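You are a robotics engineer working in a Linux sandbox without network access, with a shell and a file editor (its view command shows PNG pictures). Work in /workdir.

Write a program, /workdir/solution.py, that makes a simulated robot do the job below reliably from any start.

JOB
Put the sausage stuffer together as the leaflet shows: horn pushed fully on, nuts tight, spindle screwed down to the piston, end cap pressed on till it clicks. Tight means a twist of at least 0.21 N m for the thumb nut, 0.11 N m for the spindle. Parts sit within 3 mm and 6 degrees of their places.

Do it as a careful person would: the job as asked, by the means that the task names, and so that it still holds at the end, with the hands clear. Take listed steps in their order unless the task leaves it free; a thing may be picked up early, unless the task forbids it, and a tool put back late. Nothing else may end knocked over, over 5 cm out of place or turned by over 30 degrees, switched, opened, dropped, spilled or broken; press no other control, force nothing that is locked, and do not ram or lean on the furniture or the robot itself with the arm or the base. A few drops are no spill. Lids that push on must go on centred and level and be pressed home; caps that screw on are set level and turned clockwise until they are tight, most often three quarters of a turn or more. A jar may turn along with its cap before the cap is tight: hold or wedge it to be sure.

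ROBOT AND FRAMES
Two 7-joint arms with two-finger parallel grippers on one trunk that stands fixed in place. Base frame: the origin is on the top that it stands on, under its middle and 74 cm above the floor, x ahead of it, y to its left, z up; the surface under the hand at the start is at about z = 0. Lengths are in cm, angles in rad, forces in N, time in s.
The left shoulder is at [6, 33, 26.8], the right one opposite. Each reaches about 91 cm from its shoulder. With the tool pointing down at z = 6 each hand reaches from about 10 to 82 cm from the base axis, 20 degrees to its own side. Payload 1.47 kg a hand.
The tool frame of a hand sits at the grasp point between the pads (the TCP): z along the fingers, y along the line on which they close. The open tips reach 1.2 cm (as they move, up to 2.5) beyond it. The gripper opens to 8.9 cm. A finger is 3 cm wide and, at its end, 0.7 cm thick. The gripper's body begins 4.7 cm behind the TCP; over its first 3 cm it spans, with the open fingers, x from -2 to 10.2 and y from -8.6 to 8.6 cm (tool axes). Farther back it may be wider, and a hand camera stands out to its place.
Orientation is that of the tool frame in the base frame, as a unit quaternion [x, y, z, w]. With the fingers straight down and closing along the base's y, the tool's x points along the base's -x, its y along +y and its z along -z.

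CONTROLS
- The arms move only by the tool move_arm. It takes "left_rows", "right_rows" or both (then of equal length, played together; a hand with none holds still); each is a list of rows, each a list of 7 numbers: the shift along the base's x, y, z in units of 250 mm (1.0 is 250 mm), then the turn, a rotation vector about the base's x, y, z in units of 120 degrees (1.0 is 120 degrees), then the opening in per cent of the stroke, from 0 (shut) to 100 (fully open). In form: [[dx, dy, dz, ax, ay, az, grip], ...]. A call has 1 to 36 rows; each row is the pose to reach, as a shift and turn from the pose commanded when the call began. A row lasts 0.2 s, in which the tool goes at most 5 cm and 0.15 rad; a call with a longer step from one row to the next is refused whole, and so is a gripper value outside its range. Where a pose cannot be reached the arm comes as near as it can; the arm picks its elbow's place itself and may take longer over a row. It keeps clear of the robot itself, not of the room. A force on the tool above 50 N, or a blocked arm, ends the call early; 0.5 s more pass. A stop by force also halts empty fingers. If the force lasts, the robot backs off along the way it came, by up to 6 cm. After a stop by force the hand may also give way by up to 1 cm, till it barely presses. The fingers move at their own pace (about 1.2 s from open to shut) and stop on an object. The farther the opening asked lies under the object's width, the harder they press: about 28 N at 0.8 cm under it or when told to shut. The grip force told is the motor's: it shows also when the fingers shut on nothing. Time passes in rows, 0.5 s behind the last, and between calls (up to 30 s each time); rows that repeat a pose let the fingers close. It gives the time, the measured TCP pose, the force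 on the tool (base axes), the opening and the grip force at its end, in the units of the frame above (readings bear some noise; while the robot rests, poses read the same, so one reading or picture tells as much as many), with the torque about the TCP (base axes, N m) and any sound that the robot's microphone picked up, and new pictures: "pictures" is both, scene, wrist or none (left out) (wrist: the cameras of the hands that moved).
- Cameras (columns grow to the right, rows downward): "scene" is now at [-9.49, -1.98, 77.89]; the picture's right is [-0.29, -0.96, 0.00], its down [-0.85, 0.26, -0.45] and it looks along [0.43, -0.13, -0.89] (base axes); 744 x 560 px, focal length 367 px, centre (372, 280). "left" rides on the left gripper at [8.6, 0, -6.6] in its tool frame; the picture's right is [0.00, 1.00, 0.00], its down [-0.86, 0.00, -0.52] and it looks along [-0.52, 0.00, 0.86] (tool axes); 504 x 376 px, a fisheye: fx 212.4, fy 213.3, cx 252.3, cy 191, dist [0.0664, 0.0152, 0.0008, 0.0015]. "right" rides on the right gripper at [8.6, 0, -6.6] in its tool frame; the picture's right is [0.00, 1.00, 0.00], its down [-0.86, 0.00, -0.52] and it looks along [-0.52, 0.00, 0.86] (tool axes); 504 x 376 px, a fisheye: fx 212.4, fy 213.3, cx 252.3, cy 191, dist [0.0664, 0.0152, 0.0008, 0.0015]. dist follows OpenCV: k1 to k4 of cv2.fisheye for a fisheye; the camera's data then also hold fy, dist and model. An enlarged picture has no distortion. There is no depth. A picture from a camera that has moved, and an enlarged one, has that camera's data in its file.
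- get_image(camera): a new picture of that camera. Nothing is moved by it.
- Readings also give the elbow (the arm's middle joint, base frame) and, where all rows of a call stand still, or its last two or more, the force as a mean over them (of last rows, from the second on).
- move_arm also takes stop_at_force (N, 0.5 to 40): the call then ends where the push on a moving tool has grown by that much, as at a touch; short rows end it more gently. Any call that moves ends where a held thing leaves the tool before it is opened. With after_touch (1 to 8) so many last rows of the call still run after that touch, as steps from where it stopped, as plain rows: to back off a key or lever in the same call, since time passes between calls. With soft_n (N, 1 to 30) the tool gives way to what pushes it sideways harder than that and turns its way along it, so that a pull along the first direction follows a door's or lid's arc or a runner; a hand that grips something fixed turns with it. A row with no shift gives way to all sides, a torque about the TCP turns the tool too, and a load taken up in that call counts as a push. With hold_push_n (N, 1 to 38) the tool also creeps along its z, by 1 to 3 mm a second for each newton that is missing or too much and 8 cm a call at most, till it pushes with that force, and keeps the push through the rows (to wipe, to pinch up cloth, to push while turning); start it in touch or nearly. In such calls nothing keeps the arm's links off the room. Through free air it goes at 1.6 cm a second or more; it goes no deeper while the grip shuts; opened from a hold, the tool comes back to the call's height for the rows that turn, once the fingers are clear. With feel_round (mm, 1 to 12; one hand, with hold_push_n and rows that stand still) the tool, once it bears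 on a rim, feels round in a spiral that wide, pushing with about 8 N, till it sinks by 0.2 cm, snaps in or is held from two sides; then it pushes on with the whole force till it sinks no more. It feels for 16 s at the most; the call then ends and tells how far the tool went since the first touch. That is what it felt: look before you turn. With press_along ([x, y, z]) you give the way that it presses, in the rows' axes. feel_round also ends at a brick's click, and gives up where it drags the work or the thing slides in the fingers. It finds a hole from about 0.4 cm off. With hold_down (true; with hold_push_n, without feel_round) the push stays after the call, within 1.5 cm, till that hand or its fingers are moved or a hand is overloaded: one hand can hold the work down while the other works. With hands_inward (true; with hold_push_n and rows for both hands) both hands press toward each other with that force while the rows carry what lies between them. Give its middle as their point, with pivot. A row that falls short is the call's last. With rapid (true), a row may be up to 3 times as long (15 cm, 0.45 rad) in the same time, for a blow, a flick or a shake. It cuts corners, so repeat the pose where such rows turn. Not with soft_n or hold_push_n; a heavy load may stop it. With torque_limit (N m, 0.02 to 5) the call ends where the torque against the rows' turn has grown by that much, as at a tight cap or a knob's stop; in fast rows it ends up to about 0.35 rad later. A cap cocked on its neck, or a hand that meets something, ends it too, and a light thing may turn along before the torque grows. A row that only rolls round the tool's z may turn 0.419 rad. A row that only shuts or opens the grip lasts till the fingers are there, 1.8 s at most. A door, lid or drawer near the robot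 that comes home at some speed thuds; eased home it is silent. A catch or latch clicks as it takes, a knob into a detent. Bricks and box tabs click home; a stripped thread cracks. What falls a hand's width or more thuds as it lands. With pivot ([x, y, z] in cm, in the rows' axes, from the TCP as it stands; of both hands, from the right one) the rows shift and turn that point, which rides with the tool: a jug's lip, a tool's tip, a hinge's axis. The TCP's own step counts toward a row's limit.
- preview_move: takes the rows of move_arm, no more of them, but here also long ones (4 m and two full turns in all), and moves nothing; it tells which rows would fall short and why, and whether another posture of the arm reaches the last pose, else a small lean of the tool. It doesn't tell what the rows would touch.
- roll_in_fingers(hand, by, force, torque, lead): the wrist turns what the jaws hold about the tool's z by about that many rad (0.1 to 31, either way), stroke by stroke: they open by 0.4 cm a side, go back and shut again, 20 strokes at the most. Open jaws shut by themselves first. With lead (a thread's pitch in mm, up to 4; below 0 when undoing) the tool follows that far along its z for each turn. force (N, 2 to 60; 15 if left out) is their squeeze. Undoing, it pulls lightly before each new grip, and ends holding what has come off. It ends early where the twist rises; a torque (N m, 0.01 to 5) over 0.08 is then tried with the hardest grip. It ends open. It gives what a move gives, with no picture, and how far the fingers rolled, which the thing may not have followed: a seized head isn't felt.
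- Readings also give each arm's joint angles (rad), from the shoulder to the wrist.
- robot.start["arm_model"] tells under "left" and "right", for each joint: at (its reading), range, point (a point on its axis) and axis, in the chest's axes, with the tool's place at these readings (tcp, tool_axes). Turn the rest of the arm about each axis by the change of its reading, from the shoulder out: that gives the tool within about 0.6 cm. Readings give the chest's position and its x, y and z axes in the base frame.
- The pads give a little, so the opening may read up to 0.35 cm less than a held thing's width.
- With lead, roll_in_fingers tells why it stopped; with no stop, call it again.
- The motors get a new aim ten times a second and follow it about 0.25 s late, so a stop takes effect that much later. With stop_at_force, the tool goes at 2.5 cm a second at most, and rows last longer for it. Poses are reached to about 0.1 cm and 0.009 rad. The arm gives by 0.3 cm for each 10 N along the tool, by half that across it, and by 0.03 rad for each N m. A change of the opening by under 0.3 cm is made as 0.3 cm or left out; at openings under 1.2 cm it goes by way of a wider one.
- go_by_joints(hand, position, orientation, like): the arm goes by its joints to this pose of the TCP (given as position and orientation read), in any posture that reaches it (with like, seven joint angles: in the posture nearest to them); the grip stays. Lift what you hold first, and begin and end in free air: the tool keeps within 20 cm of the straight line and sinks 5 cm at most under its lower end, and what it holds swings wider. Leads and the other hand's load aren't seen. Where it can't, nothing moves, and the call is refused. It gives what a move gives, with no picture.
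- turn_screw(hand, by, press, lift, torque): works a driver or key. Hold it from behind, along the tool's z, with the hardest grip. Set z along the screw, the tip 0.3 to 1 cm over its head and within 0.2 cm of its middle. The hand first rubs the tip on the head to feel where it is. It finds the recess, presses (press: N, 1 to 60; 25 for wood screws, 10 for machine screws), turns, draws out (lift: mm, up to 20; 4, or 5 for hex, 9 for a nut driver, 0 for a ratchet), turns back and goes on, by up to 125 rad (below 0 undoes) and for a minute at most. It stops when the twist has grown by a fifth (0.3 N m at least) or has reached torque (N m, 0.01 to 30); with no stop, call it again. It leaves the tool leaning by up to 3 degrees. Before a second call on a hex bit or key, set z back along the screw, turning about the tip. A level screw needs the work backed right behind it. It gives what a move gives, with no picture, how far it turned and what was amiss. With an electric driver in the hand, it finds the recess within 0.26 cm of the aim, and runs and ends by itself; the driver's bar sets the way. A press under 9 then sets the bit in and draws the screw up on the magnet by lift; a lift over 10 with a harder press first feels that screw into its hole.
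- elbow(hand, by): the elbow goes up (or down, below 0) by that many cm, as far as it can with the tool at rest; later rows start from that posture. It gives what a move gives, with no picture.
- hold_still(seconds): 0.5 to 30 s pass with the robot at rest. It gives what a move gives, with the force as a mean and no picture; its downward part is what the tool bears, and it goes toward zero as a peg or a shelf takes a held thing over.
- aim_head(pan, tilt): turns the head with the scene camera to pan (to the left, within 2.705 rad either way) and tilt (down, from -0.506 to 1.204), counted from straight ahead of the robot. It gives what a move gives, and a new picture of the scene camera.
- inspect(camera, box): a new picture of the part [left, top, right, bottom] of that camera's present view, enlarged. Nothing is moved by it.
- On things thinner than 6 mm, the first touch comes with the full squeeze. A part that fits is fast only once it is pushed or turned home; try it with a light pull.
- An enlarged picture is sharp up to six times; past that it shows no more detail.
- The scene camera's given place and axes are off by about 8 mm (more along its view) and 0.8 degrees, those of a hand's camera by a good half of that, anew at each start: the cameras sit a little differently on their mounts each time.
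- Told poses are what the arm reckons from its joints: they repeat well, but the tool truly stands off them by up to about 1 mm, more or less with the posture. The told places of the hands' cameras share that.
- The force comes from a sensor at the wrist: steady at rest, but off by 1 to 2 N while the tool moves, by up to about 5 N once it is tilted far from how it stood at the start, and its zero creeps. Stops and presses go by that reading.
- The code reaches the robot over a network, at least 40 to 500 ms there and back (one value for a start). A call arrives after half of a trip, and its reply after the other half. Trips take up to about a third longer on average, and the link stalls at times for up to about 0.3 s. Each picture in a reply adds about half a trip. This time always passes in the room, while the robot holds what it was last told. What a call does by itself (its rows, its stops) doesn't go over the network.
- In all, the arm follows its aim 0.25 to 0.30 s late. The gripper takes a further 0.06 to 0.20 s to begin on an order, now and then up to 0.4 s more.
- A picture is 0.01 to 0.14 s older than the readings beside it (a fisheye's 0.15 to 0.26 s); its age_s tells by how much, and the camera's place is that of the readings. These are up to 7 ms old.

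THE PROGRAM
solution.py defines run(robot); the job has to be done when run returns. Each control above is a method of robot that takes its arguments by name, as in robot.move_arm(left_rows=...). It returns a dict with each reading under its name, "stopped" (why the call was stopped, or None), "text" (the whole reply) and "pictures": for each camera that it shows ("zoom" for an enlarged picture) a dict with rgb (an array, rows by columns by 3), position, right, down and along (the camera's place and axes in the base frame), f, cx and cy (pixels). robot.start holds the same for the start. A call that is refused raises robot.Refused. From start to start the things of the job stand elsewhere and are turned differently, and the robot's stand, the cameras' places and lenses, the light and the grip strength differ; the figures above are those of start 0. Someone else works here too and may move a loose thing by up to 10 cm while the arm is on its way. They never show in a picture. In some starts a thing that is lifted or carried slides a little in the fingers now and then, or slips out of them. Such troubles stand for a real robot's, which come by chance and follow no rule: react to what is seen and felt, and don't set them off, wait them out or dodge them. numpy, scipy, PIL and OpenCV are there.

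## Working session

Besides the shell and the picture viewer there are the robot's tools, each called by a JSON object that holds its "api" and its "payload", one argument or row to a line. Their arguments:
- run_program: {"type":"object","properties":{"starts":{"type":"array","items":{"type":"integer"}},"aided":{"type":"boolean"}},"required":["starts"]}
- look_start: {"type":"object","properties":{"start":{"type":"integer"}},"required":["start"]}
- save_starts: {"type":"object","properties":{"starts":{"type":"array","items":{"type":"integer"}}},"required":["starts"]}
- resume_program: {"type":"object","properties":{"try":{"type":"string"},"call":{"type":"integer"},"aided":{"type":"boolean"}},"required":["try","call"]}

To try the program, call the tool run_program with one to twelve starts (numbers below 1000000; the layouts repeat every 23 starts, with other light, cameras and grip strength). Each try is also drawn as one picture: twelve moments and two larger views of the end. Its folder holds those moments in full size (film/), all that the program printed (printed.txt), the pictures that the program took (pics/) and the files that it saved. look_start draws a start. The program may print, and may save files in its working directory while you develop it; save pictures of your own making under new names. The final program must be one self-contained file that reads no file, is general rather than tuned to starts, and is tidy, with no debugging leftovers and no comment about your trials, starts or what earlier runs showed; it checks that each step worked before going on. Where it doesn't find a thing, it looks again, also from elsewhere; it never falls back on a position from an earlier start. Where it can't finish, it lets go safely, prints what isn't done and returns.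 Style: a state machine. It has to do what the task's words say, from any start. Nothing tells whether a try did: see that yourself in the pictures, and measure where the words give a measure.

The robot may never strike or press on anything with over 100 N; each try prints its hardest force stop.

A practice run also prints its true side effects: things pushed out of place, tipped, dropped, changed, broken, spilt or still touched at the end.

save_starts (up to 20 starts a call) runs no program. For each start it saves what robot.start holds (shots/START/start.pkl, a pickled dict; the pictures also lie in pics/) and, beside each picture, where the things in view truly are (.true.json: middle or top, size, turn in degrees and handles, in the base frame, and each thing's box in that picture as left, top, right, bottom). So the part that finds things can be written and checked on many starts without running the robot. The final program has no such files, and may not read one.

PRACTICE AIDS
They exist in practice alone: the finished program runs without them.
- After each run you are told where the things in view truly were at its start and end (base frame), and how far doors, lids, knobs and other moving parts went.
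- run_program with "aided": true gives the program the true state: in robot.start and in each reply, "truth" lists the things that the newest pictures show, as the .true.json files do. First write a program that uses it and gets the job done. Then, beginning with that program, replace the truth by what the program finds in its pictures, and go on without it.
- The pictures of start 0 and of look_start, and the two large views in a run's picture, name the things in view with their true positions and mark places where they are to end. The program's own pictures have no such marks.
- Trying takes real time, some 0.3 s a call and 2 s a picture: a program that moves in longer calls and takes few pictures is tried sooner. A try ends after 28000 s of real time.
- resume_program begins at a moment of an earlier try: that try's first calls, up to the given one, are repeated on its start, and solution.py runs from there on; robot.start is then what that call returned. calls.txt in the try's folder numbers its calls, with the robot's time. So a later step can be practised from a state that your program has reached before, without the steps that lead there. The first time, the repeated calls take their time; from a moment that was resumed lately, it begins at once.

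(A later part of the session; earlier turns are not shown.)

View /workdir/pics/s.png

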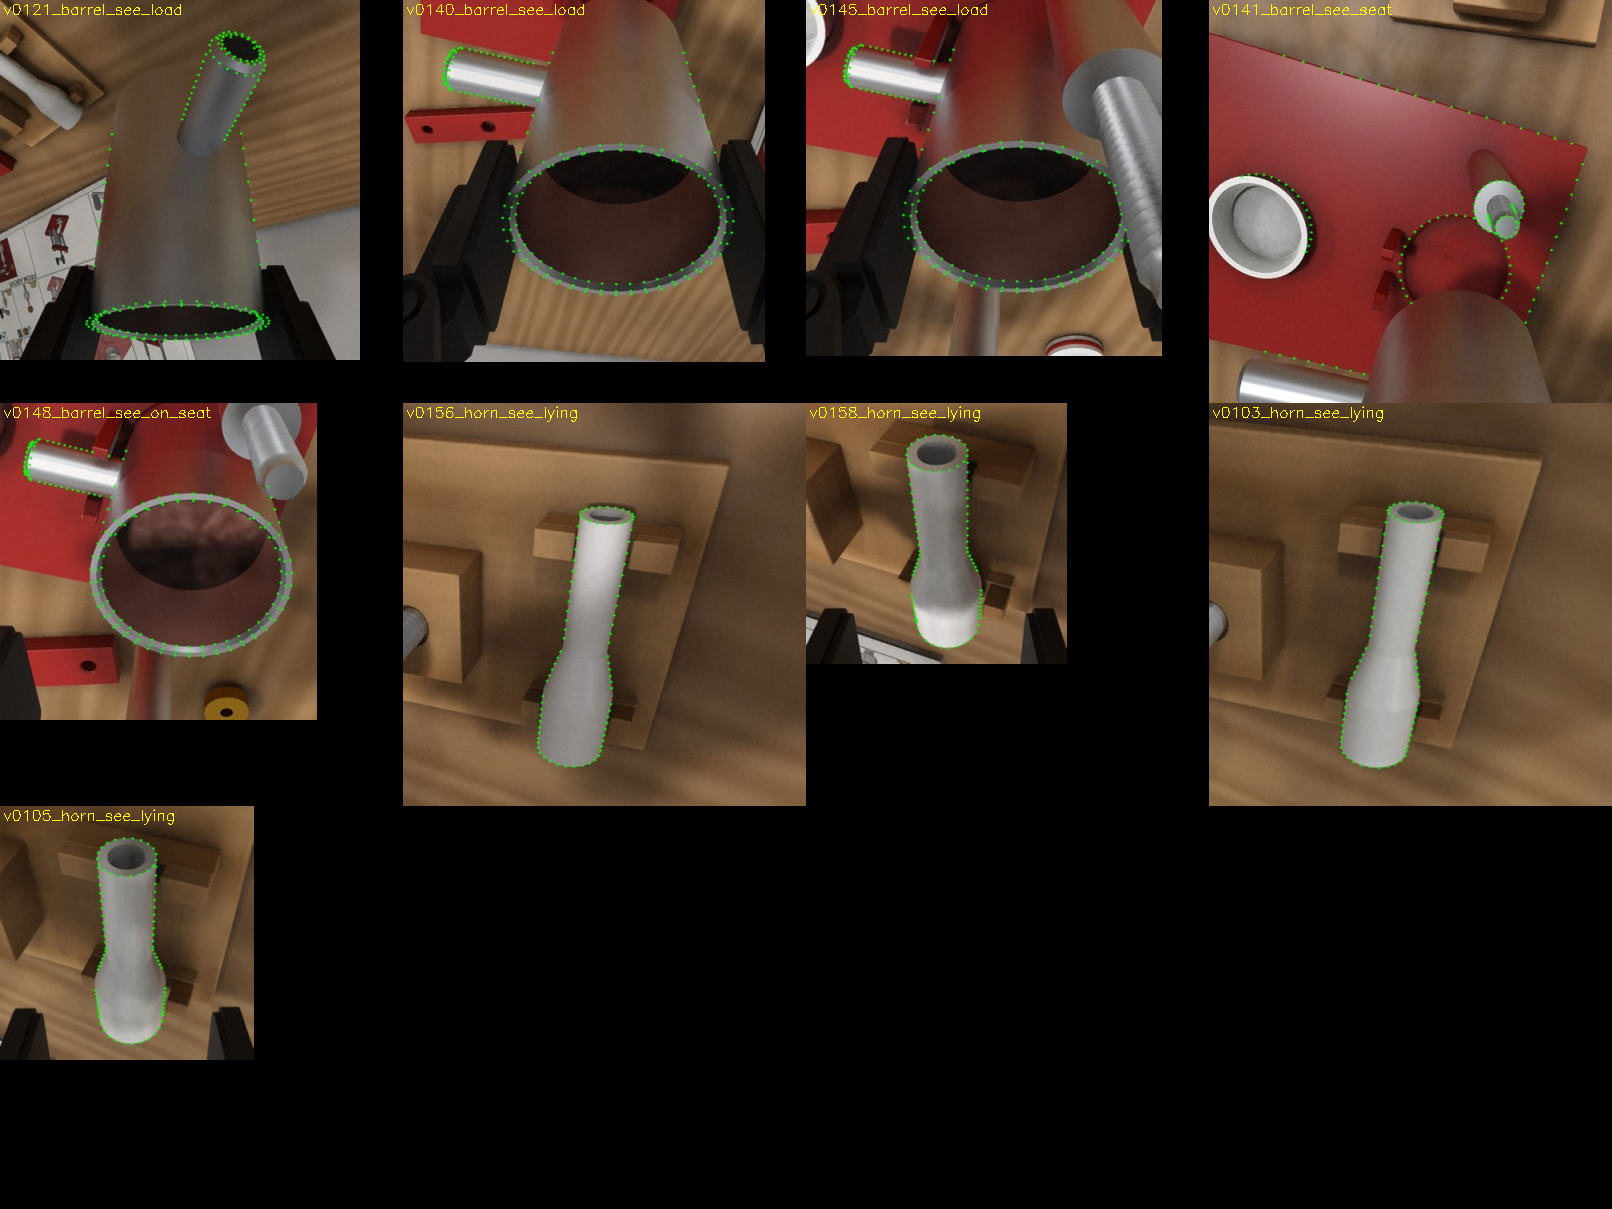

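```bash
cd /workdir && ls && wc -l src/*.py && cat src/a_geometry.py src/b_pictures.py
```

```text
dev
old
pics
runs
shots
solution.py
src
start0
tab.py
tab.txt
  119 src/a_geometry.py
  249 src/b_pictures.py
  167 src/c_parts.py
  127 src/d_kinematics.py
  281 src/e_arm.py
  108 src/f_scene.py
  539 src/g_job.py
 1590 total
from dataclasses import dataclass, field
from itertools import product

import cv2
import numpy as np
from scipy.spatial.transform import Rotation

PI = np.pi
UP = np.array([0.0, 0.0, 1.0])
HANDS = ("left", "right")


# ------------------------------------------------------------------ geometry

def vec(*values):
    return np.array(values, float)


def unit(v):
    return v / np.maximum(np.linalg.norm(v, axis=-1, keepdims=True), 1e-12)


def wrap(angle, period=2 * PI):
    return (angle + period / 2) % period - period / 2


def turn(rotvec):
    return Rotation.from_rotvec(rotvec).as_matrix()


def turn_of(matrix):
    return Rotation.from_matrix(matrix).as_rotvec()


def heading(angle):
    return vec(np.cos(angle), np.sin(angle), 0)


def level_grid(xs, ys, z=0.0):
    return np.stack(np.broadcast_arrays(xs[:, None], ys[None], z), -1).astype(float)


class Pose:
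    """A place and an attitude; `a @ b` is pose or points b, given in a's frame."""

    def __init__(self, p=(0, 0, 0), R=None):
        self.p = np.array(p, float)
        self.R = np.eye(3) if R is None else R

    @classmethod
    def flat(cls, x, y, z=0.0, yaw=0.0):
        return cls((x, y, z), turn(yaw * UP))

    def __matmul__(self, other):
        if isinstance(other, Pose):
            return Pose(self.p + self.R @ other.p, self.R @ other.R)
        return np.asarray(other, float) @ self.R.T + self.p

    def inverse(self):
        return Pose(-self.R.T @ self.p, self.R.T)

    def shifted(self, shift):
        return Pose(self.p + shift, self.R)

    def nudged(self, step):
        """Shifted by step[:3] and turned by step[3:], both in its own axes."""
        return self @ Pose(step[:3], turn(step[3:]))

    @property
    def yaw(self):
        return np.arctan2(self.R[1, 0] - self.R[0, 1], self.R[0, 0] + self.R[1, 1])

    @property
    def tilt(self):
        return np.arccos(np.clip(self.R[2, 2], -1, 1))


def tool_down(p, yaw, lean=0.0):
    """Fingers down, camera looking toward `yaw`; `lean` swings the fingers that way."""
    return Pose(p, turn(yaw * UP) @ turn(vec(0, -lean, 0)) @ np.diag([-1.0, 1.0, -1.0]))


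def tool_yaw(tool):
    return np.arctan2(-tool.R[0, 1], tool.R[1, 1])


class Solids:
    """Upright boxes and cylinders, each in a pose, that tell their distance to points."""

    def __init__(self, items):
        self.items = list(items)
        self.centre = np.array([pose.p for pose, _, _ in self.items]).reshape(-1, 3)
        self.axes = np.array([pose.R for pose, _, _ in self.items]).reshape(-1, 3, 3)
        self.half = np.array([half for _, half, _ in self.items], float).reshape(-1, 3)
        self.radius = np.array([radius for _, _, radius in self.items], float)

    def distance(self, points):
        best = np.full(points.shape[:-1], 99.0)
        for centre, axes, half, radius in zip(self.centre, self.axes, self.half, self.radius):
            q = np.abs((points - centre) @ axes) - half
            x, y, z = q[..., 0], q[..., 1], q[..., 2]
            side = np.hypot(np.maximum(x, 0), np.maximum(y, 0)) + np.minimum(np.maximum(x, y), 0) - radius
            gap = np.hypot(np.maximum(side, 0), np.maximum(z, 0)) + np.minimum(np.maximum(side, z), 0)
            best = np.minimum(best, gap)
        return best


def box(x, y, z):
    """A solid spanning these (low, high) ranges."""
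    spans = np.array([x, y, z], float)
    return Pose(spans.mean(1)), (spans[:, 1] - spans[:, 0]) / 2, 0.0


def drum(radius, z0, z1, x=0.0, y=0.0):
    return Pose((x, y, (z0 + z1) / 2)), vec(0, 0, (z1 - z0) / 2), radius


def placed(pose, solids):
    return [(pose @ own, half, radius) for own, half, radius in solids]


# ------------------------------------------------------------------ pictures

class Picture:
    """An undistorted picture and its camera; `mount` corrects the camera's told pose."""

    def __init__(self, data, mount=np.zeros(6)):
        self.rgb = np.asarray(data["rgb"], np.float32)
        axes = np.array([data["right"], data["down"], data["along"]], float).T
        self.told = Pose(data["position"], turn(turn_of(axes)))
        self.camera = self.told.nudged(mount)
        self.f = data["f"]
        self.centre = vec(data["cx"], data["cy"]) - 0.5
        self.size = vec(self.rgb.shape[1], self.rgb.shape[0])
        self.smooth = cv2.GaussianBlur(self.rgb, (0, 0), 0.8)
        self.faint = 5.0

    def project(self, points, camera=None):
        camera = camera or self.camera
        local = (points - camera.p) @ camera.R
        return self.centre + self.f * local[..., :2] / np.maximum(local[..., 2:], 1e-3)

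    def inside(self, pixels, margin=2):
        return np.all((pixels >= margin) & (pixels < self.size - 1 - margin), -1)

    def on_level(self, pixels, z):
        rays = np.concatenate([(pixels - self.centre) / self.f, np.ones_like(pixels[..., :1])], -1) @ self.camera.R.T
        return self.camera.p + rays * ((z - self.camera.p[2]) / rays[..., 2:])

    def scale(self, point):
        """Pixels to the centimetre at a point."""
        return self.f / ((point - self.camera.p) @ self.camera.R[:, 2])


def resized(data, factor):
    rgb = cv2.resize(np.asarray(data["rgb"], np.float32), None, fx=factor, fy=factor,
                     interpolation=cv2.INTER_AREA if factor < 1 else cv2.INTER_LINEAR)
    return {**data, "rgb": rgb, **{key: factor * data[key] for key in ("f", "cx", "cy")}}


def sample(image, pixels):
    flat = np.asarray(pixels, np.float32).reshape(-1, 2)
    rows = -(-len(flat) // 1024)
    grid = np.resize(flat, (rows, 1024, 2))
    values = cv2.remap(image, grid, None, cv2.INTER_LINEAR, borderMode=cv2.BORDER_REPLICATE)
    return values.reshape((-1,) + image.shape[2:])[:len(flat)].reshape(pixels.shape[:-1] + image.shape[2:])


def lens_pixels(lens, local):
    """Pixels of points (in camera axes) in a camera's own, unenlarged view."""
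    out = np.maximum(np.hypot(local[:, 0], local[:, 1]), 1e-9)
    angle = np.arctan2(out, local[:, 2])
    if lens.get("model") == "fisheye":
        radius = angle * (1 + sum(k * angle ** (2 * i + 2) for i, k in enumerate(lens["dist"])))
    else:
        radius = np.tan(np.minimum(angle, 1.5))
    return vec(lens["cx"], lens["cy"]) + vec(lens["f"], lens.get("fy", lens["f"])) * local[:, :2] * (radius / out)[:, None]


# ------------------------------------------------------- outlines and fitting

def circle(radius, z, x=0.0, y=0.0, count=40):
    angle = (np.arange(count) + 0.5) * 2 * PI / count
    out = np.stack([np.cos(angle), np.sin(angle), 0 * angle], 1)
    return vec(x, y, z) + radius * out, np.cross(UP, out)


def line(a, b, count=12):
    a, b = np.array(a, float), np.array(b, float)
    share = (np.arange(count)[:, None] + 1) / (count + 1)
    return a + share * (b - a), np.tile(unit(b - a), (count, 1))


def polygon(corners, z, count=12):
    corners = [(*corner, z) for corner in corners]
    sides = [line(a, b, count) for a, b in zip(corners, corners[1:] + corners[:1])]
    return np.concatenate([p for p, _ in sides]), np.concatenate([t for _, t in sides])


def moved(pose, edge):
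    return pose @ edge[0], edge[1] @ pose.R.T


class Flank:
    """The two sides of a cone frustum as they show from an eye; the cone stands on the z axis of `pose`."""

    def __init__(self, r0, z0, r1, z1, pose=Pose(), count=8):
        self.r0, self.z0, self.r1, self.z1, self.pose, self.count = r0, z0, r1, z1, pose, count

    def edge(self, eye):
        eye = self.pose.inverse() @ eye
        radius_at_eye = self.r0 + (self.r1 - self.r0) * (eye[2] - self.z0) / (self.z1 - self.z0)
        spread = np.arccos(np.clip(radius_at_eye / max(np.hypot(*eye[:2]), 1e-6), -1, 1))
        outs = [heading(np.arctan2(eye[1], eye[0]) + side * spread) for side in (-1, 1)]
        sides = [line(out * self.r0 + self.z0 * UP, out * self.r1 + self.z1 * UP, self.count) for out in outs]
        return moved(self.pose, [np.concatenate(both) for both in zip(*sides)])


class Shape:
    """A rigid thing: the edges that show in pictures and the solids that fill it."""

    def __init__(self, edges, solids):
        self.edges, self.solids = edges, solids

    def outline(self, eye):
        edges = [edge.edge(eye) if isinstance(edge, Flank) else edge for edge in self.edges]
        return np.concatenate([p for p, _ in edges]), np.concatenate([t for _, t in edges])

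    def bounds(self, margin=0.0):
        """Corners of the box round its edges."""
        points = self.outline(vec(30, 20, 50))[0]
        low, high = points.min(0) - margin, points.max(0) + margin
        return np.array([(x, y, z) for x in (low[0], high[0]) for y in (low[1], high[1]) for z in (low[2], high[2])])


class Group(Shape):
    """Shapes in their poses, as one rigid thing; only edges within `radius` of its origin count."""

    def __init__(self, members, radius=np.inf):
        super().__init__([], [solid for shape, pose in members for solid in placed(pose, shape.solids)])
        self.members, self.radius = members, radius

    def outline(self, eye):
        edges = [moved(pose, shape.outline(pose.inverse() @ eye)) for shape, pose in self.members]
        points, tangents = (np.concatenate(both) for both in zip(*edges))
        near = np.linalg.norm(points, axis=1) < self.radius
        return points[near], tangents[near]


RAY_STEPS = np.r_[0.12, 0.25, 0.45, np.arange(0.7, 6, 0.35), np.arange(6, 24, 0.6)]


def hidden(points, eye, solids):
    """Which points lie behind a solid, as seen from the eye."""
    to_eye = eye - points
    steps = np.minimum(RAY_STEPS, np.linalg.norm(to_eye, axis=1)[:, None] - 1.0)
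    return Solids(solids).distance(points[:, None] + steps[..., None] * unit(to_eye)[:, None]).min(1) < -0.03


def visible_outline(picture, shape, pose, screens=(), camera=None):
    """Points and tangents (in the shape's frame) of the edges that a picture should show."""
    camera = camera or picture.camera
    points, tangents = shape.outline(pose.inverse() @ camera.p)
    world = pose @ points
    shown = picture.inside(picture.project(world, camera), 4)
    shown &= ~hidden(world, camera.p, placed(pose, shape.solids) + list(screens))
    return points[shown], tangents[shown]


def across(picture, pose, points, tangents, camera=None):
    """Pixels of edge points and the unit directions across the edges there."""
    pixels = picture.project(pose @ points, camera)
    along = unit(picture.project(pose @ (points + 0.01 * tangents), camera) - pixels)
    return pixels, along[:, ::-1] * vec(-1, 1)


def find_edges(picture, pixels, normals, reach):
    """Offsets along the normals to the clearest step of colour within reach, and how clear it is (0 to 1)."""
    offsets = np.arange(-reach - 1.5, reach + 1.6, 0.5)
    along = normals[:, ::-1] * vec(1, -1)
    grid = (pixels[:, None, None] + offsets[:, None, None] * normals[:, None, None]
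            + np.linspace(-3, 3, 5)[:, None] * along[:, None, None])
    profile = sample(picture.smooth, grid).mean(2)
    slope = np.linalg.norm(profile[:, 4:] - profile[:, :-4], axis=-1) / 2
    offsets = offsets[3:-3]
    before, here, after = slope[:, :-2], slope[:, 1:-1], slope[:, 2:]
    peaks = np.where((here >= before) & (here > after), np.sqrt(here) * np.exp(-0.5 * (offsets / reach) ** 2), 0)
    rows, best = np.arange(len(pixels)), peaks.argmax(1)
    before, here, after = before[rows, best], here[rows, best], after[rows, best]
    shift = 0.25 * (before - after) / np.minimum(before - 2 * here + after, -1e-6)
    clarity = here ** 2 / (here ** 2 + picture.faint ** 2) * (peaks[rows, best] > 0)
    return offsets[best] + np.clip(shift, -0.5, 0.5), clarity


def adjust(shape, pictures, unpack, spread, reaches, screens):
    """Robust least squares of an outline on the pictures' edges. `unpack` turns the unknowns, which are
    expected within `spread` of zero, into the shape's pose and the cameras. Gives them and the support."""
    spread = np.array(spread, float)
    free = np.flatnonzero(spread)
    x, support = np.zeros(len(spread)), 0.0
    for reach in reaches:
        pose, cameras = unpack(x)
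        marks, clarity = [], []
        for picture, camera in zip(pictures, cameras):
            points, tangents = visible_outline(picture, shape, pose, screens, camera)
            if len(points) < 6:
                return x, 0.0
            pixels, normals = across(picture, pose, points, tangents, camera)
            offsets, clear = find_edges(picture, pixels, normals, reach)
            marks.append((points, pixels + offsets[:, None] * normals, normals))
            clarity.append(clear)
        clarity = np.concatenate(clarity)

        def misses(values):
            at, eyes = unpack(values)
            return np.concatenate([np.sum((picture.project(at @ points, eye) - edges) * normals, 1)
                                   for picture, eye, (points, edges, normals) in zip(pictures, eyes, marks)])

        miss = misses(x)
        J = np.stack([(misses(x + 1e-4 * np.eye(len(x))[i]) - miss) / 1e-4 for i in free], 1)
        step = np.zeros(len(free))
        for width in (0.8, 0.6, 0.45, 0.35, 0.3, 0.3):
            weight = clarity / (1 + ((miss + J @ step) / (width * reach)) ** 2) ** 2
            step = -np.linalg.solve(J.T @ (weight[:, None] * J) + np.diag(spread[free] ** -2),
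                                    J.T @ (weight * miss) + x[free] / spread[free] ** 2)
        x[free] += step
        support = np.mean(clarity * (np.abs(miss + J @ step) < 1.2))
    return x, support


def fit(shape, pose, pictures, spread, screens=(), reaches=(7, 5, 3, 2.5)):
    """The pose near the given one that lays a shape on the pictures' edges, and the share of it that they bear out."""
    cameras = [picture.camera for picture in pictures]
    x, support = adjust(shape, pictures, lambda x: (pose.nudged(x), cameras), spread, reaches, screens)
    return pose.nudged(x), support


def edge_field(picture, blur):
    """For each pixel, the doubled direction of its colour step, with a length from 0 (none) to 1 (clear)."""
    image = cv2.GaussianBlur(picture.rgb, (0, 0), blur)
    dx, dy = (cv2.Sobel(image, cv2.CV_32F, *order, scale=blur / 8) for order in ((1, 0), (0, 1)))
    steps = np.dstack([(dx * dx - dy * dy).sum(2), 2 * (dx * dy).sum(2)])
    return steps / (np.linalg.norm(steps, axis=2, keepdims=True) + picture.faint ** 2)


LEVEL = np.eye(3)[:2]


def search(picture, shape, poses, radius, screens=(), axes=LEVEL):
    """The best match of a shape within `radius` (along the given axes) of any of these poses, and its score."""
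    scale = picture.scale(poses[0].p)
    step = max(2.5 / scale, radius / 28)
    steps = edge_field(picture, max(1.0, 0.45 * step * scale))
    ticks = np.arange(-int(radius / step), int(radius / step) + 1) * step
    shifts = np.array(list(product(ticks, repeat=len(axes)))) @ axes
    shifts = shifts[np.linalg.norm(shifts, axis=1) <= radius + 1e-6]
    best = poses[0], 0.0
    for pose in poses:
        points, tangents = visible_outline(picture, shape, pose, screens)
        if len(points) < 6:
            continue
        normals = across(picture, pose, points, tangents)[1]
        wanted = np.stack([normals[:, 0] ** 2 - normals[:, 1] ** 2, 2 * normals[:, 0] * normals[:, 1]], 1)
        pixels = picture.project((pose @ points) + shifts[:, None])
        scores = np.mean(np.sum(sample(steps, pixels) * wanted, 2) * picture.inside(pixels), 1)
        if scores.max() > best[1]:
            best = pose.shifted(shifts[scores.argmax()]), scores.max()
    return best
```

```bash
cd /workdir && cat src/c_parts.py src/d_kinematics.py
```

```text
# --------------------------------------------------------------------- parts
# Each part's frame lies on its axis at its underside; the horn's lies in its middle, with y toward its socket.

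def rectangle(half_x, half_y):
    return [(-half_x, -half_y), (half_x, -half_y), (half_x, half_y), (-half_x, half_y)]


def hexagon(radius):
    return [tuple(radius * heading(k * PI / 3)[:2]) for k in range(6)]


def lying(z):
    """A frame at this height whose z runs along -y."""
    return Pose((0, 0, z), turn(vec(PI / 2, 0, 0)))


PLATE_TOP, SHOULDER, STUD_TOP = 1.8, 13.0, 15.8
POST_X, AXIS_Y, DISH_Y = 5.8, 4.5, -6.3
SPOUT_Z, SPOUT_END = 4.2, 6.42
POSTS = [Pose((x, AXIS_Y, 0)) for x in (-POST_X, POST_X)]

BASE = Shape(
    [polygon(rectangle(7.97, 9.465), PLATE_TOP, 20), circle(3.205, PLATE_TOP, 0, AXIS_Y),
     circle(2.51, PLATE_TOP, 0, DISH_Y)]
    + [edge for post in POSTS for edge in (moved(post, circle(0.8, SHOULDER, count=24)),
                                           moved(post, circle(0.29, STUD_TOP, count=12)),
                                           Flank(0.4, SHOULDER + 0.3, 0.4, 15.2, post, 6))],
    [box((-8, 8), (-9.5, 9.5), (0, PLATE_TOP)), box((1, 1.7), (0.5, 1.1), (0, 6)), box((-1.7, -1), (0.5, 1.1), (0, 6))]
    + [solid for post in POSTS for solid in placed(post, [drum(0.8, 0, SHOULDER), drum(0.4, 0, 15.4),
                                                          drum(0.29, 0, STUD_TOP)])])
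DISH = Shape([circle(2.6, 2.2), circle(2.3, 2.2), Flank(2.3, 0.1, 2.3, 0.7, count=3)],
             [drum(2.3, 0, 2.2), drum(2.6, 2.0, 2.2)])
BARREL = Shape([circle(3.0, 10), circle(2.82, 10), circle(2.7, 9.85), Flank(3.0, 1, 3.0, 9),
                Flank(0.8, 3.3, 0.8, 6.1, lying(SPOUT_Z), 12)]
               + [moved(lying(SPOUT_Z), circle(radius, out, count=20))
                  for radius, out in ((0.54, SPOUT_END), (0.65, SPOUT_END), (0.8, 6.2))],
               [drum(3.0, 0, 9.8)] + placed(lying(SPOUT_Z), [drum(0.8, 0, 6.2), drum(0.62, 0, SPOUT_END)]))
HORN = Shape([Flank(1.3, -4.1, 1.3, -1.6, lying(0)), Flank(1.3, -1.6, 0.775, 0.1, lying(0), 6),
              Flank(0.775, 0.1, 0.775, 4.1, lying(0), 12), moved(lying(0), circle(1.3, -4.1, count=24)),
              moved(lying(0), circle(0.775, 4.1, count=20))],
             placed(lying(0), [drum(1.29, -4.1, -1.6), drum(1.0, -1.6, -0.7), drum(0.765, -4.1, 4.1)]))
PISTON = Shape([circle(2.64, 1.2), circle(0.8, 4.2, count=16), circle(0.9, 4.1, count=24), Flank(0.9, 1.6, 0.9, 4.0)],
               [drum(2.64, 0, 1.2), drum(0.9, 0, 4.1), drum(0.8, 0, 4.2)])
CROSSBAR = Shape([line((-7.5, y, 1.2), (7.5, y, 1.2), 24) for y in (-1.59, 1.59)]
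                 + [line((x, -1.59, 1.2), (x, 1.59, 1.2), 10) for x in (-7.5, 7.5)]
                 + [circle(0.62, 1.1, count=16)] + [circle(0.43, 1.1, x, count=16) for x in (-POST_X, POST_X)],
                 [box((-7.5, 7.5), (-1.6, 1.6), (0, 1.1))])
NUT = Shape([circle(1.48, 1.4, count=61), circle(0.427, 1.4, count=24)], [drum(1.48, 0, 1.4)])
SPINDLE = Shape([circle(1.38, 8.8, count=61), Flank(0.4, 10.7, 0.4, 11.4, count=5), circle(0.3, 11.6, count=16),
                 Flank(0.6, 8.9, 0.6, 9.5, count=4), Flank(0.58, 0.2, 0.58, 7.4, count=14), circle(0.58, 0.12)],
                [drum(1.38, 7.6, 8.8), drum(0.58, 0.1, 9.6), drum(0.48, 0.1, 10.6), drum(0.39, 0.1, 11.5)])
HEX = Shape([line((*corner, 9.6), (*corner, 10.5), 10) for corner in hexagon(0.57)] + [polygon(hexagon(0.57), 9.6, 5)],
            [drum(0.47, 9.0, 10.6), drum(0.39, 9.0, 11.5)])
RING = Shape([circle(1.3, 0.8), circle(0.643, 0.8, count=24)], [drum(1.3, 0, 0.8)])
KNOB = Pose((6.4, 0, 0))
CRANK = Shape([circle(1.3, 1.0), polygon(hexagon(0.61), 1.0, 4), Flank(0.93, 0.8, 1.14, 3.8, KNOB),
               moved(KNOB, circle(0.8, 4.4, count=16)), moved(KNOB, circle(1.15, 4.0, count=24))]
              + [line((1.3, y, 0.65), (5.3, y, 0.65)) for y in (-0.69, 0.69)],
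              [drum(1.3, 0, 1.0), box((0, 7.5), (-0.69, 0.69), (0, 0.65))]
              + placed(KNOB, [drum(0.93, 0, 4.1), drum(1.08, 3, 4.0)]))
CAP_TOP = 1.8
CAP = Shape([Flank(1.1, 0.1, 1.1, 1.3, count=5), circle(1.1, 1.4), circle(1.1, 0.0)], [drum(1.1, 0, 1.5)])

HORN_ON_REST, SPINDLE_ON_REST = Pose((-3.0, 0, 2.67)), Pose((3.5, 0, 0.8))
REST = Shape([polygon(rectangle(6, 5), 0.8, 12), moved(Pose((3.5, 0, 0)), polygon(rectangle(1.8, 1.8), 3.2, 6))],
             [box((-6, 6), (-5, 5), (0, 0.8)), box((1.7, 5.3), (-1.8, 1.8), (0, 3.2))]
             + [box(x, y, (0, 2.5)) for x, y in (((-5.15, -4.4), (2.45, 3.25)), ((-1.6, -0.85), (2.45, 3.25)),
                                                 ((-5.15, -3.85), (-3.45, -2.65)), ((-2.15, -0.85), (-3.45, -2.65)))])
LEAFLET_FACE = Pose((0, -1.98, 13.25), turn(vec(PI / 3, 0, 0)))
LEAFLET = Shape([moved(LEAFLET_FACE, polygon(rectangle(21, 15.3), 0, 30))],
                placed(LEAFLET_FACE, [box((-21, 21), (-15.3, 15.3), (-7, 0))]) + [box((-21, 21), (3, 9.7), (0, 15))])
TABLE_HALF = 39.0, 60.0

SHAPES = {"base": BASE, "dish": DISH, "barrel": BARREL, "horn": HORN, "piston": PISTON, "crossbar": CROSSBAR,
          "first nut": NUT, "second nut": NUT, "spindle": SPINDLE, "ring": RING, "crank": CRANK, "cap": CAP,
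          "rest": REST, "leaflet": LEAFLET}


# --------------------------------------------------------------------- steps

STROKE = 8.88


def finger_reach(opening):
    """How far the finger tips stand beyond the TCP; they swing on 5.5 cm links."""
    return np.sqrt(5.5 ** 2 - (opening / 2 - 0.89) ** 2) - 3.0


def spins(count):
    return [Pose.flat(0, 0, 0, 2 * PI * k / count) for k in range(count)]


LEANS = (-0.2, 0.2, -0.35, 0.35, -0.5, 0.5)


@dataclass
class Step:
    """How one part goes on. Distances "short" of the seat are counted along `back`, in the part's frame."""
    name: str
    partners: tuple           # what it goes on; the seat is given in the frame of the first
    seat: tuple
    entry: float              # this far short it first meets its partner
    standoff: float           # from this far short the hand looks at both
    width: float              # where it is gripped: its width, the height of the finger tips, and the place along y
    tip: float
    along: float = 0.0
    alike: list = field(default_factory=lambda: spins(12))    # turns that leave it the same
    yaws: tuple = (0.0,)      # directions from which it can be gripped, besides those turns
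    leans: tuple = (0.0,)     # leans of the hand with which it can be put on
    spare: tuple = ()         # other places (x, height of the tips, directions) where it can be picked up
    back: tuple = (0, 0, 1)
    aside: float = 0.0        # how far along y it is held aside for the look at its partner
    shut: float = 0.0
    slack: float = 1.4        # how much the fingers open to let it go
    play: float = 0.0         # how far it can shift sideways in its seat
    push: float = 10.0        # the force with which it goes on
    click: float = 0.0        # the force on its top that then makes it click
    pitch: float = 0.0        # of its thread, which takes it down the last `travel` cm
    travel: float = 0.0
    torque: float = 0.0
    lies: Pose = Pose()       # how it lies on the table, if it can
    hangs: Pose = Pose()      # how it hangs in its seat until the next part clamps it
    braced: bool = False      # whether it is a push fit, for which the other hand has to hold the barrel

    @property
    def shape(self):
        return SHAPES[self.name]

    def grasps(self, direct):
        """Tool poses in the part's frame: those that can put it on, or else all that can pick it up.
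        A leaning hand takes it nearer to the pads' lower corner."""
        grasps, places = [], ((0, self.tip, self.yaws),) + (() if direct else self.spare)
        for lean, (x, tip, yaws) in product(self.leans if direct else (0,) + LEANS, places):
            for alike, yaw in product(self.alike, yaws):
                tips = tool_down((x, self.along, tip + 0.7 * abs(np.sin(lean))), yaw, lean)
                grasps.append(alike @ tips @ Pose((-0.8 * np.sign(lean), 0, -finger_reach(self.width))))
        return grasps


NUT_STEP = dict(partners=("base", "crossbar"), entry=1.6, standoff=5.6, width=3.0, tip=0.3,
                pitch=0.125, travel=0.8, torque=0.33)
STEPS = [
    Step("dish", ("base",), (0, DISH_Y, 1.0), entry=0.9, standoff=12, width=5.2, tip=1.1, shut=4.6, play=0.25, push=5),
    Step("barrel", ("base",), (0, AXIS_Y, 1.0), entry=5.2, standoff=12, width=6.0, tip=8.0, alike=spins(1),
         yaws=np.arange(24) * PI / 12, play=0.25, push=8),
    Step("horn", ("barrel",), (0, -8.2, SPOUT_Z), entry=2.3, standoff=6.6, width=2.56, tip=-0.7, along=0.7,
         alike=[Pose(R=turn(vec(0, roll, 0))) for roll in (0, -0.35, 0.35, -0.6, 0.6)], yaws=(PI / 2,),
         leans=(0, -0.2, 0.2, -0.35, 0.35), back=(0, -1, 0), play=0.25, push=36, braced=True,
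         lies=Pose((0, 0, 1.15), turn(vec(0.092, 0, 0)))),
    Step("piston", ("barrel",), (0, 0, 6.8), entry=3.2, standoff=8.5, width=1.8, tip=2.9, slack=0.8),
    Step("crossbar", ("base",), (0, AXIS_Y, SHOULDER), entry=2.8, standoff=6.8, width=3.2, tip=0.2, alike=spins(2),
         spare=tuple((x, 0.2, (0,)) for x in (-3, 3, -5.5, 5.5)), aside=6.0, push=12),
    Step("first nut", seat=(POST_X, AXIS_Y, 14.2), **NUT_STEP),
    Step("second nut", seat=(-POST_X, AXIS_Y, 14.2), **NUT_STEP),
    Step("spindle", ("crossbar",), (0, 0, -0.8), entry=2.0, standoff=5.0, width=2.8, tip=7.3, alike=spins(6),
         yaws=(0, PI / 6), leans=(0,) + LEANS, pitch=0.175, travel=1.0, torque=0.22, lies=None),
    Step("ring", ("spindle",), (0, 0, 8.8), entry=2.8, standoff=6.8, width=2.6, tip=0.2),
    Step("crank", ("spindle", "ring"), (0, 0, 9.6), entry=2.0, standoff=6.0, width=2.32, tip=0.2, alike=spins(1),
         yaws=(0, PI), spare=((KNOB.p[0], 1.8, np.arange(12) * PI / 6),), hangs=Pose((0, 0, 0.19), turn(vec(0, 0.15, 0)))),
    Step("cap", ("spindle", "crank"), (0, 0, 10.6), entry=1.0, standoff=5.0, width=2.2, tip=0.3, click=38),
]

# Closed fingers on the rear half of the barrel's rim, in the barrel's frame.
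BRACES = [tool_down(2.6 * heading(side) + 10.1 * UP, side + skew + PI * (lean > 0), lean) @ Pose((0, 0, -finger_reach(0)))
          for side in np.radians(np.arange(15, 166, 25)) for skew in (0, -0.6, 0.6) for lean in (0.25, 0.5, 0.75, -0.3, -0.6)]


# ---------------------------------------------------------------- kinematics

def gripper_balls(opening):
    """Spheres (x, y, z, radius) in the tool frame that fill out the gripper."""
    tip, half = finger_reach(opening), opening / 2
    balls = []
    for side in (-1, 1):
        for x in (-1.15, 0, 1.15):
            balls.append((x, side * (half + 0.35), tip - 0.38, 0.38))
        for x in (-0.9, 0.9):
            balls += [(x, side * (half + 0.65), tip - up, 0.68) for up in (1.5, 2.5, 3.5)]
        balls += [(0, side * (half + 1.4), tip - 4.4, 1.3), (0, side * (half + 2.8), tip - 5.5, 1.0),
                  (0, side * (half + 4.0), tip - 6.5, 1.0), (0, side * (half + 3.4), tip - 7.8, 1.0),
                  (0, side * 3.2, -6.8, 2.2), (0, side * 2.3, -9.5, 3.1), (-4.3, side * 0.9, -9.0, 1.4)]
        balls += [(8.6, side * 1.0, z, 1.7) for z in (-6.4, -8.2)]
    balls += [(0, 0, -6.8, 2.2), (-4.0, 0, -11.0, 2.0), (5.5, 0, -10.8, 1.4), (0, 0, -13.0, 4.4)]
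    return np.array(balls, float)


def lowest(tool, balls):
    return np.min((tool @ balls[:, :3])[:, 2] - balls[:, 3])


def gripper_screens(opening):
    """The fingers and the palm in the tool frame, as they hide things from the hand's camera."""
    tip, half = finger_reach(opening), opening / 2
    return [box((-2.2, 2.2), (-4.2, 4.2), (-12, -4.4))] + [
        box((-1.6, 1.6), sorted((side * half, side * (half + thick))), (tip - 9, tip - back))
        for side in (-1, 1) for thick, back in ((0.9, -0.1), (1.5, 0.8), (4.5, 3.8))]


class Chain:
    """One arm's joints and a coarse model of its links. Postures come in rows of seven angles."""

    def __init__(self, model, chest, side):
        self.side = side
        self.zero = np.array(model["at"])
        self.low, self.high = np.array(model["range"]).T
        self.points = np.array(model["point"]) + chest
        self.axes = unit(np.array(model["axis"]))
        self.tcp = np.array(model["tcp"]) + chest
        self.tool = turn(turn_of(np.array(model["tool_axes"]).T))
        self.foot = self.points[0] * vec(1, 1, 0)

    def forward(self, q):
        """Joint points, joint axes, TCP and tool axes."""
        R = np.tile(np.eye(3), (len(q), 1, 1))
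        t = np.zeros((len(q), 3))
        points, axes = [], []
        for i, (point, axis) in enumerate(zip(self.points, self.axes)):
            points.append(R @ point + t)
            axes.append(R @ axis)
            R = R @ turn((q[:, i] - self.zero[i])[:, None] * axis)
            t = points[-1] - R @ point
        return np.stack(points, 1), np.stack(axes, 1), R @ self.tcp + t, R @ self.tool

    def pose(self, q):
        _, _, p, R = self.forward(q[None])
        return Pose(p[0], R[0])

    def solve(self, q, p, R, rounds=14):
        """Postures near q, with the same elbow swivel (joint 3), at these tool poses; and which of them exist."""
        q = np.array(q, float)
        free = [0, 1, 3, 4, 5, 6]
        for _ in range(rounds):
            points, axes, at, has = self.forward(q)
            error = np.concatenate([(p - at) / 30, turn_of(R @ has.transpose(0, 2, 1))], 1)
            J = np.concatenate([np.cross(axes, at[:, None] - points) / 30, axes], 2)[:, free]
            step = np.linalg.solve(J @ J.transpose(0, 2, 1) + 1e-4 * np.eye(6), J @ error[..., None])[..., 0]
            q[:, free] += step / np.maximum(1, np.abs(step).max(1, keepdims=True) / 0.5)
        return q, np.abs(error).max(1) < 2e-3

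    def postures(self, p, R, swivel):
        """Elbow-up postures at tool poses, each with its elbow swivel; and which of them exist."""
        wrist = p - 25 * R[:, :, 2] - self.foot
        azimuth = self.side * np.arctan2(wrist[:, 1], wrist[:, 0])
        seeds = np.tile(vec(0, -0.2, 0, 2.2, 0, 1.0, 0), (len(p), 1))
        seeds[:, 0], seeds[:, 2] = azimuth - 0.8 * swivel, swivel
        seeds[:, 6] = azimuth - self.side * np.arctan2(-R[:, 0, 1], R[:, 1, 1]) + PI
        q, found = self.solve(seeds, p, R)
        q[:, 6] = wrap(q[:, 6])
        return q, found

    def slack(self, q):
        """How far each posture is from its nearest joint stop."""
        return np.minimum(q - self.low, self.high - q).min(-1)

    def balls(self, q, in_tool):
        """Spheres of the trunk end, of the elbow and forearm, and of the hand: centres and radii of each group."""
        points, axes, p, R = self.forward(q)
        shoulder, upper, elbow, wrist, flange = (points[:, i] for i in (1, 2, 3, 4, 6))
        up, back = unit(upper - shoulder), -R[:, :, 2]
        fore = axes[:, 4] * np.sign(np.sum(axes[:, 4] * (wrist - elbow), 1))[:, None]
        hinge, bend, twist = (self.side * axes[:, i] for i in (1, 3, 5))
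        corner = wrist - 34.2 * fore
        near = [(shoulder - drop * UP, r) for drop, r in ((26, 6.3), (21, 5.0), (16, 4.9), (11, 4.9), (6, 4.9))]
        near += [(shoulder + out * hinge + rise * up, 4.9)
                 for out, rise in ((-1.5, 0), (4, 0), (9, 0), (9, 5.5), (9, 11), (4, 11.5), (-1, 12))]
        middle = [(shoulder + 18 * up, 4.8), (upper - 4 * up, 4.8), (wrist - 6 * fore - 5 * twist, 3.6)]
        middle += [(joint + out * bend, 4.4) for joint in (elbow, corner) for out in (1.5, -3.5, -8.3)]
        middle += [(wrist - behind * fore, 4.3) for behind in (28, 22, 17, 12)]
        hand = [(wrist - 5 * twist, 4.0), (wrist, 4.2), (flange + 10 * back, 4.4), (flange + 4 * back, 4.2)]
        groups = [(np.stack([c for c, _ in group], 1), np.array([r for _, r in group]))
                  for group in (near, middle, hand)]
        carried = p[:, None] + in_tool[:, :3] @ R.transpose(0, 2, 1)
        groups[2] = np.concatenate([groups[2][0], carried], 1), np.r_[groups[2][1], in_tool[:, 3]]
        return groups


def gap_between(a, b):
    """Least gap between two groups of spheres, for each posture."""
    squares = (a[0] ** 2).sum(2)[:, :, None] + (b[0] ** 2).sum(2)[:, None] - 2 * a[0] @ b[0].transpose(0, 2, 1)
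    return (np.sqrt(np.maximum(squares, 0)) - a[1][:, None] - b[1]).min((1, 2))


def joined(groups):
    return np.concatenate([c for c, _ in groups], 1), np.concatenate([r for _, r in groups])


def screened(eye, points, spheres):
    """For each posture, which points lie behind its spheres as seen from the eye."""
    centres, radii = spheres[0] - eye, spheres[1]
    along = centres @ unit(points - eye).T
    aside = (centres ** 2).sum(2)[..., None] - along ** 2
    return ((aside < radii[:, None] ** 2) & (along > 0) & (along < np.linalg.norm(points - eye, axis=1))).any(1)
```

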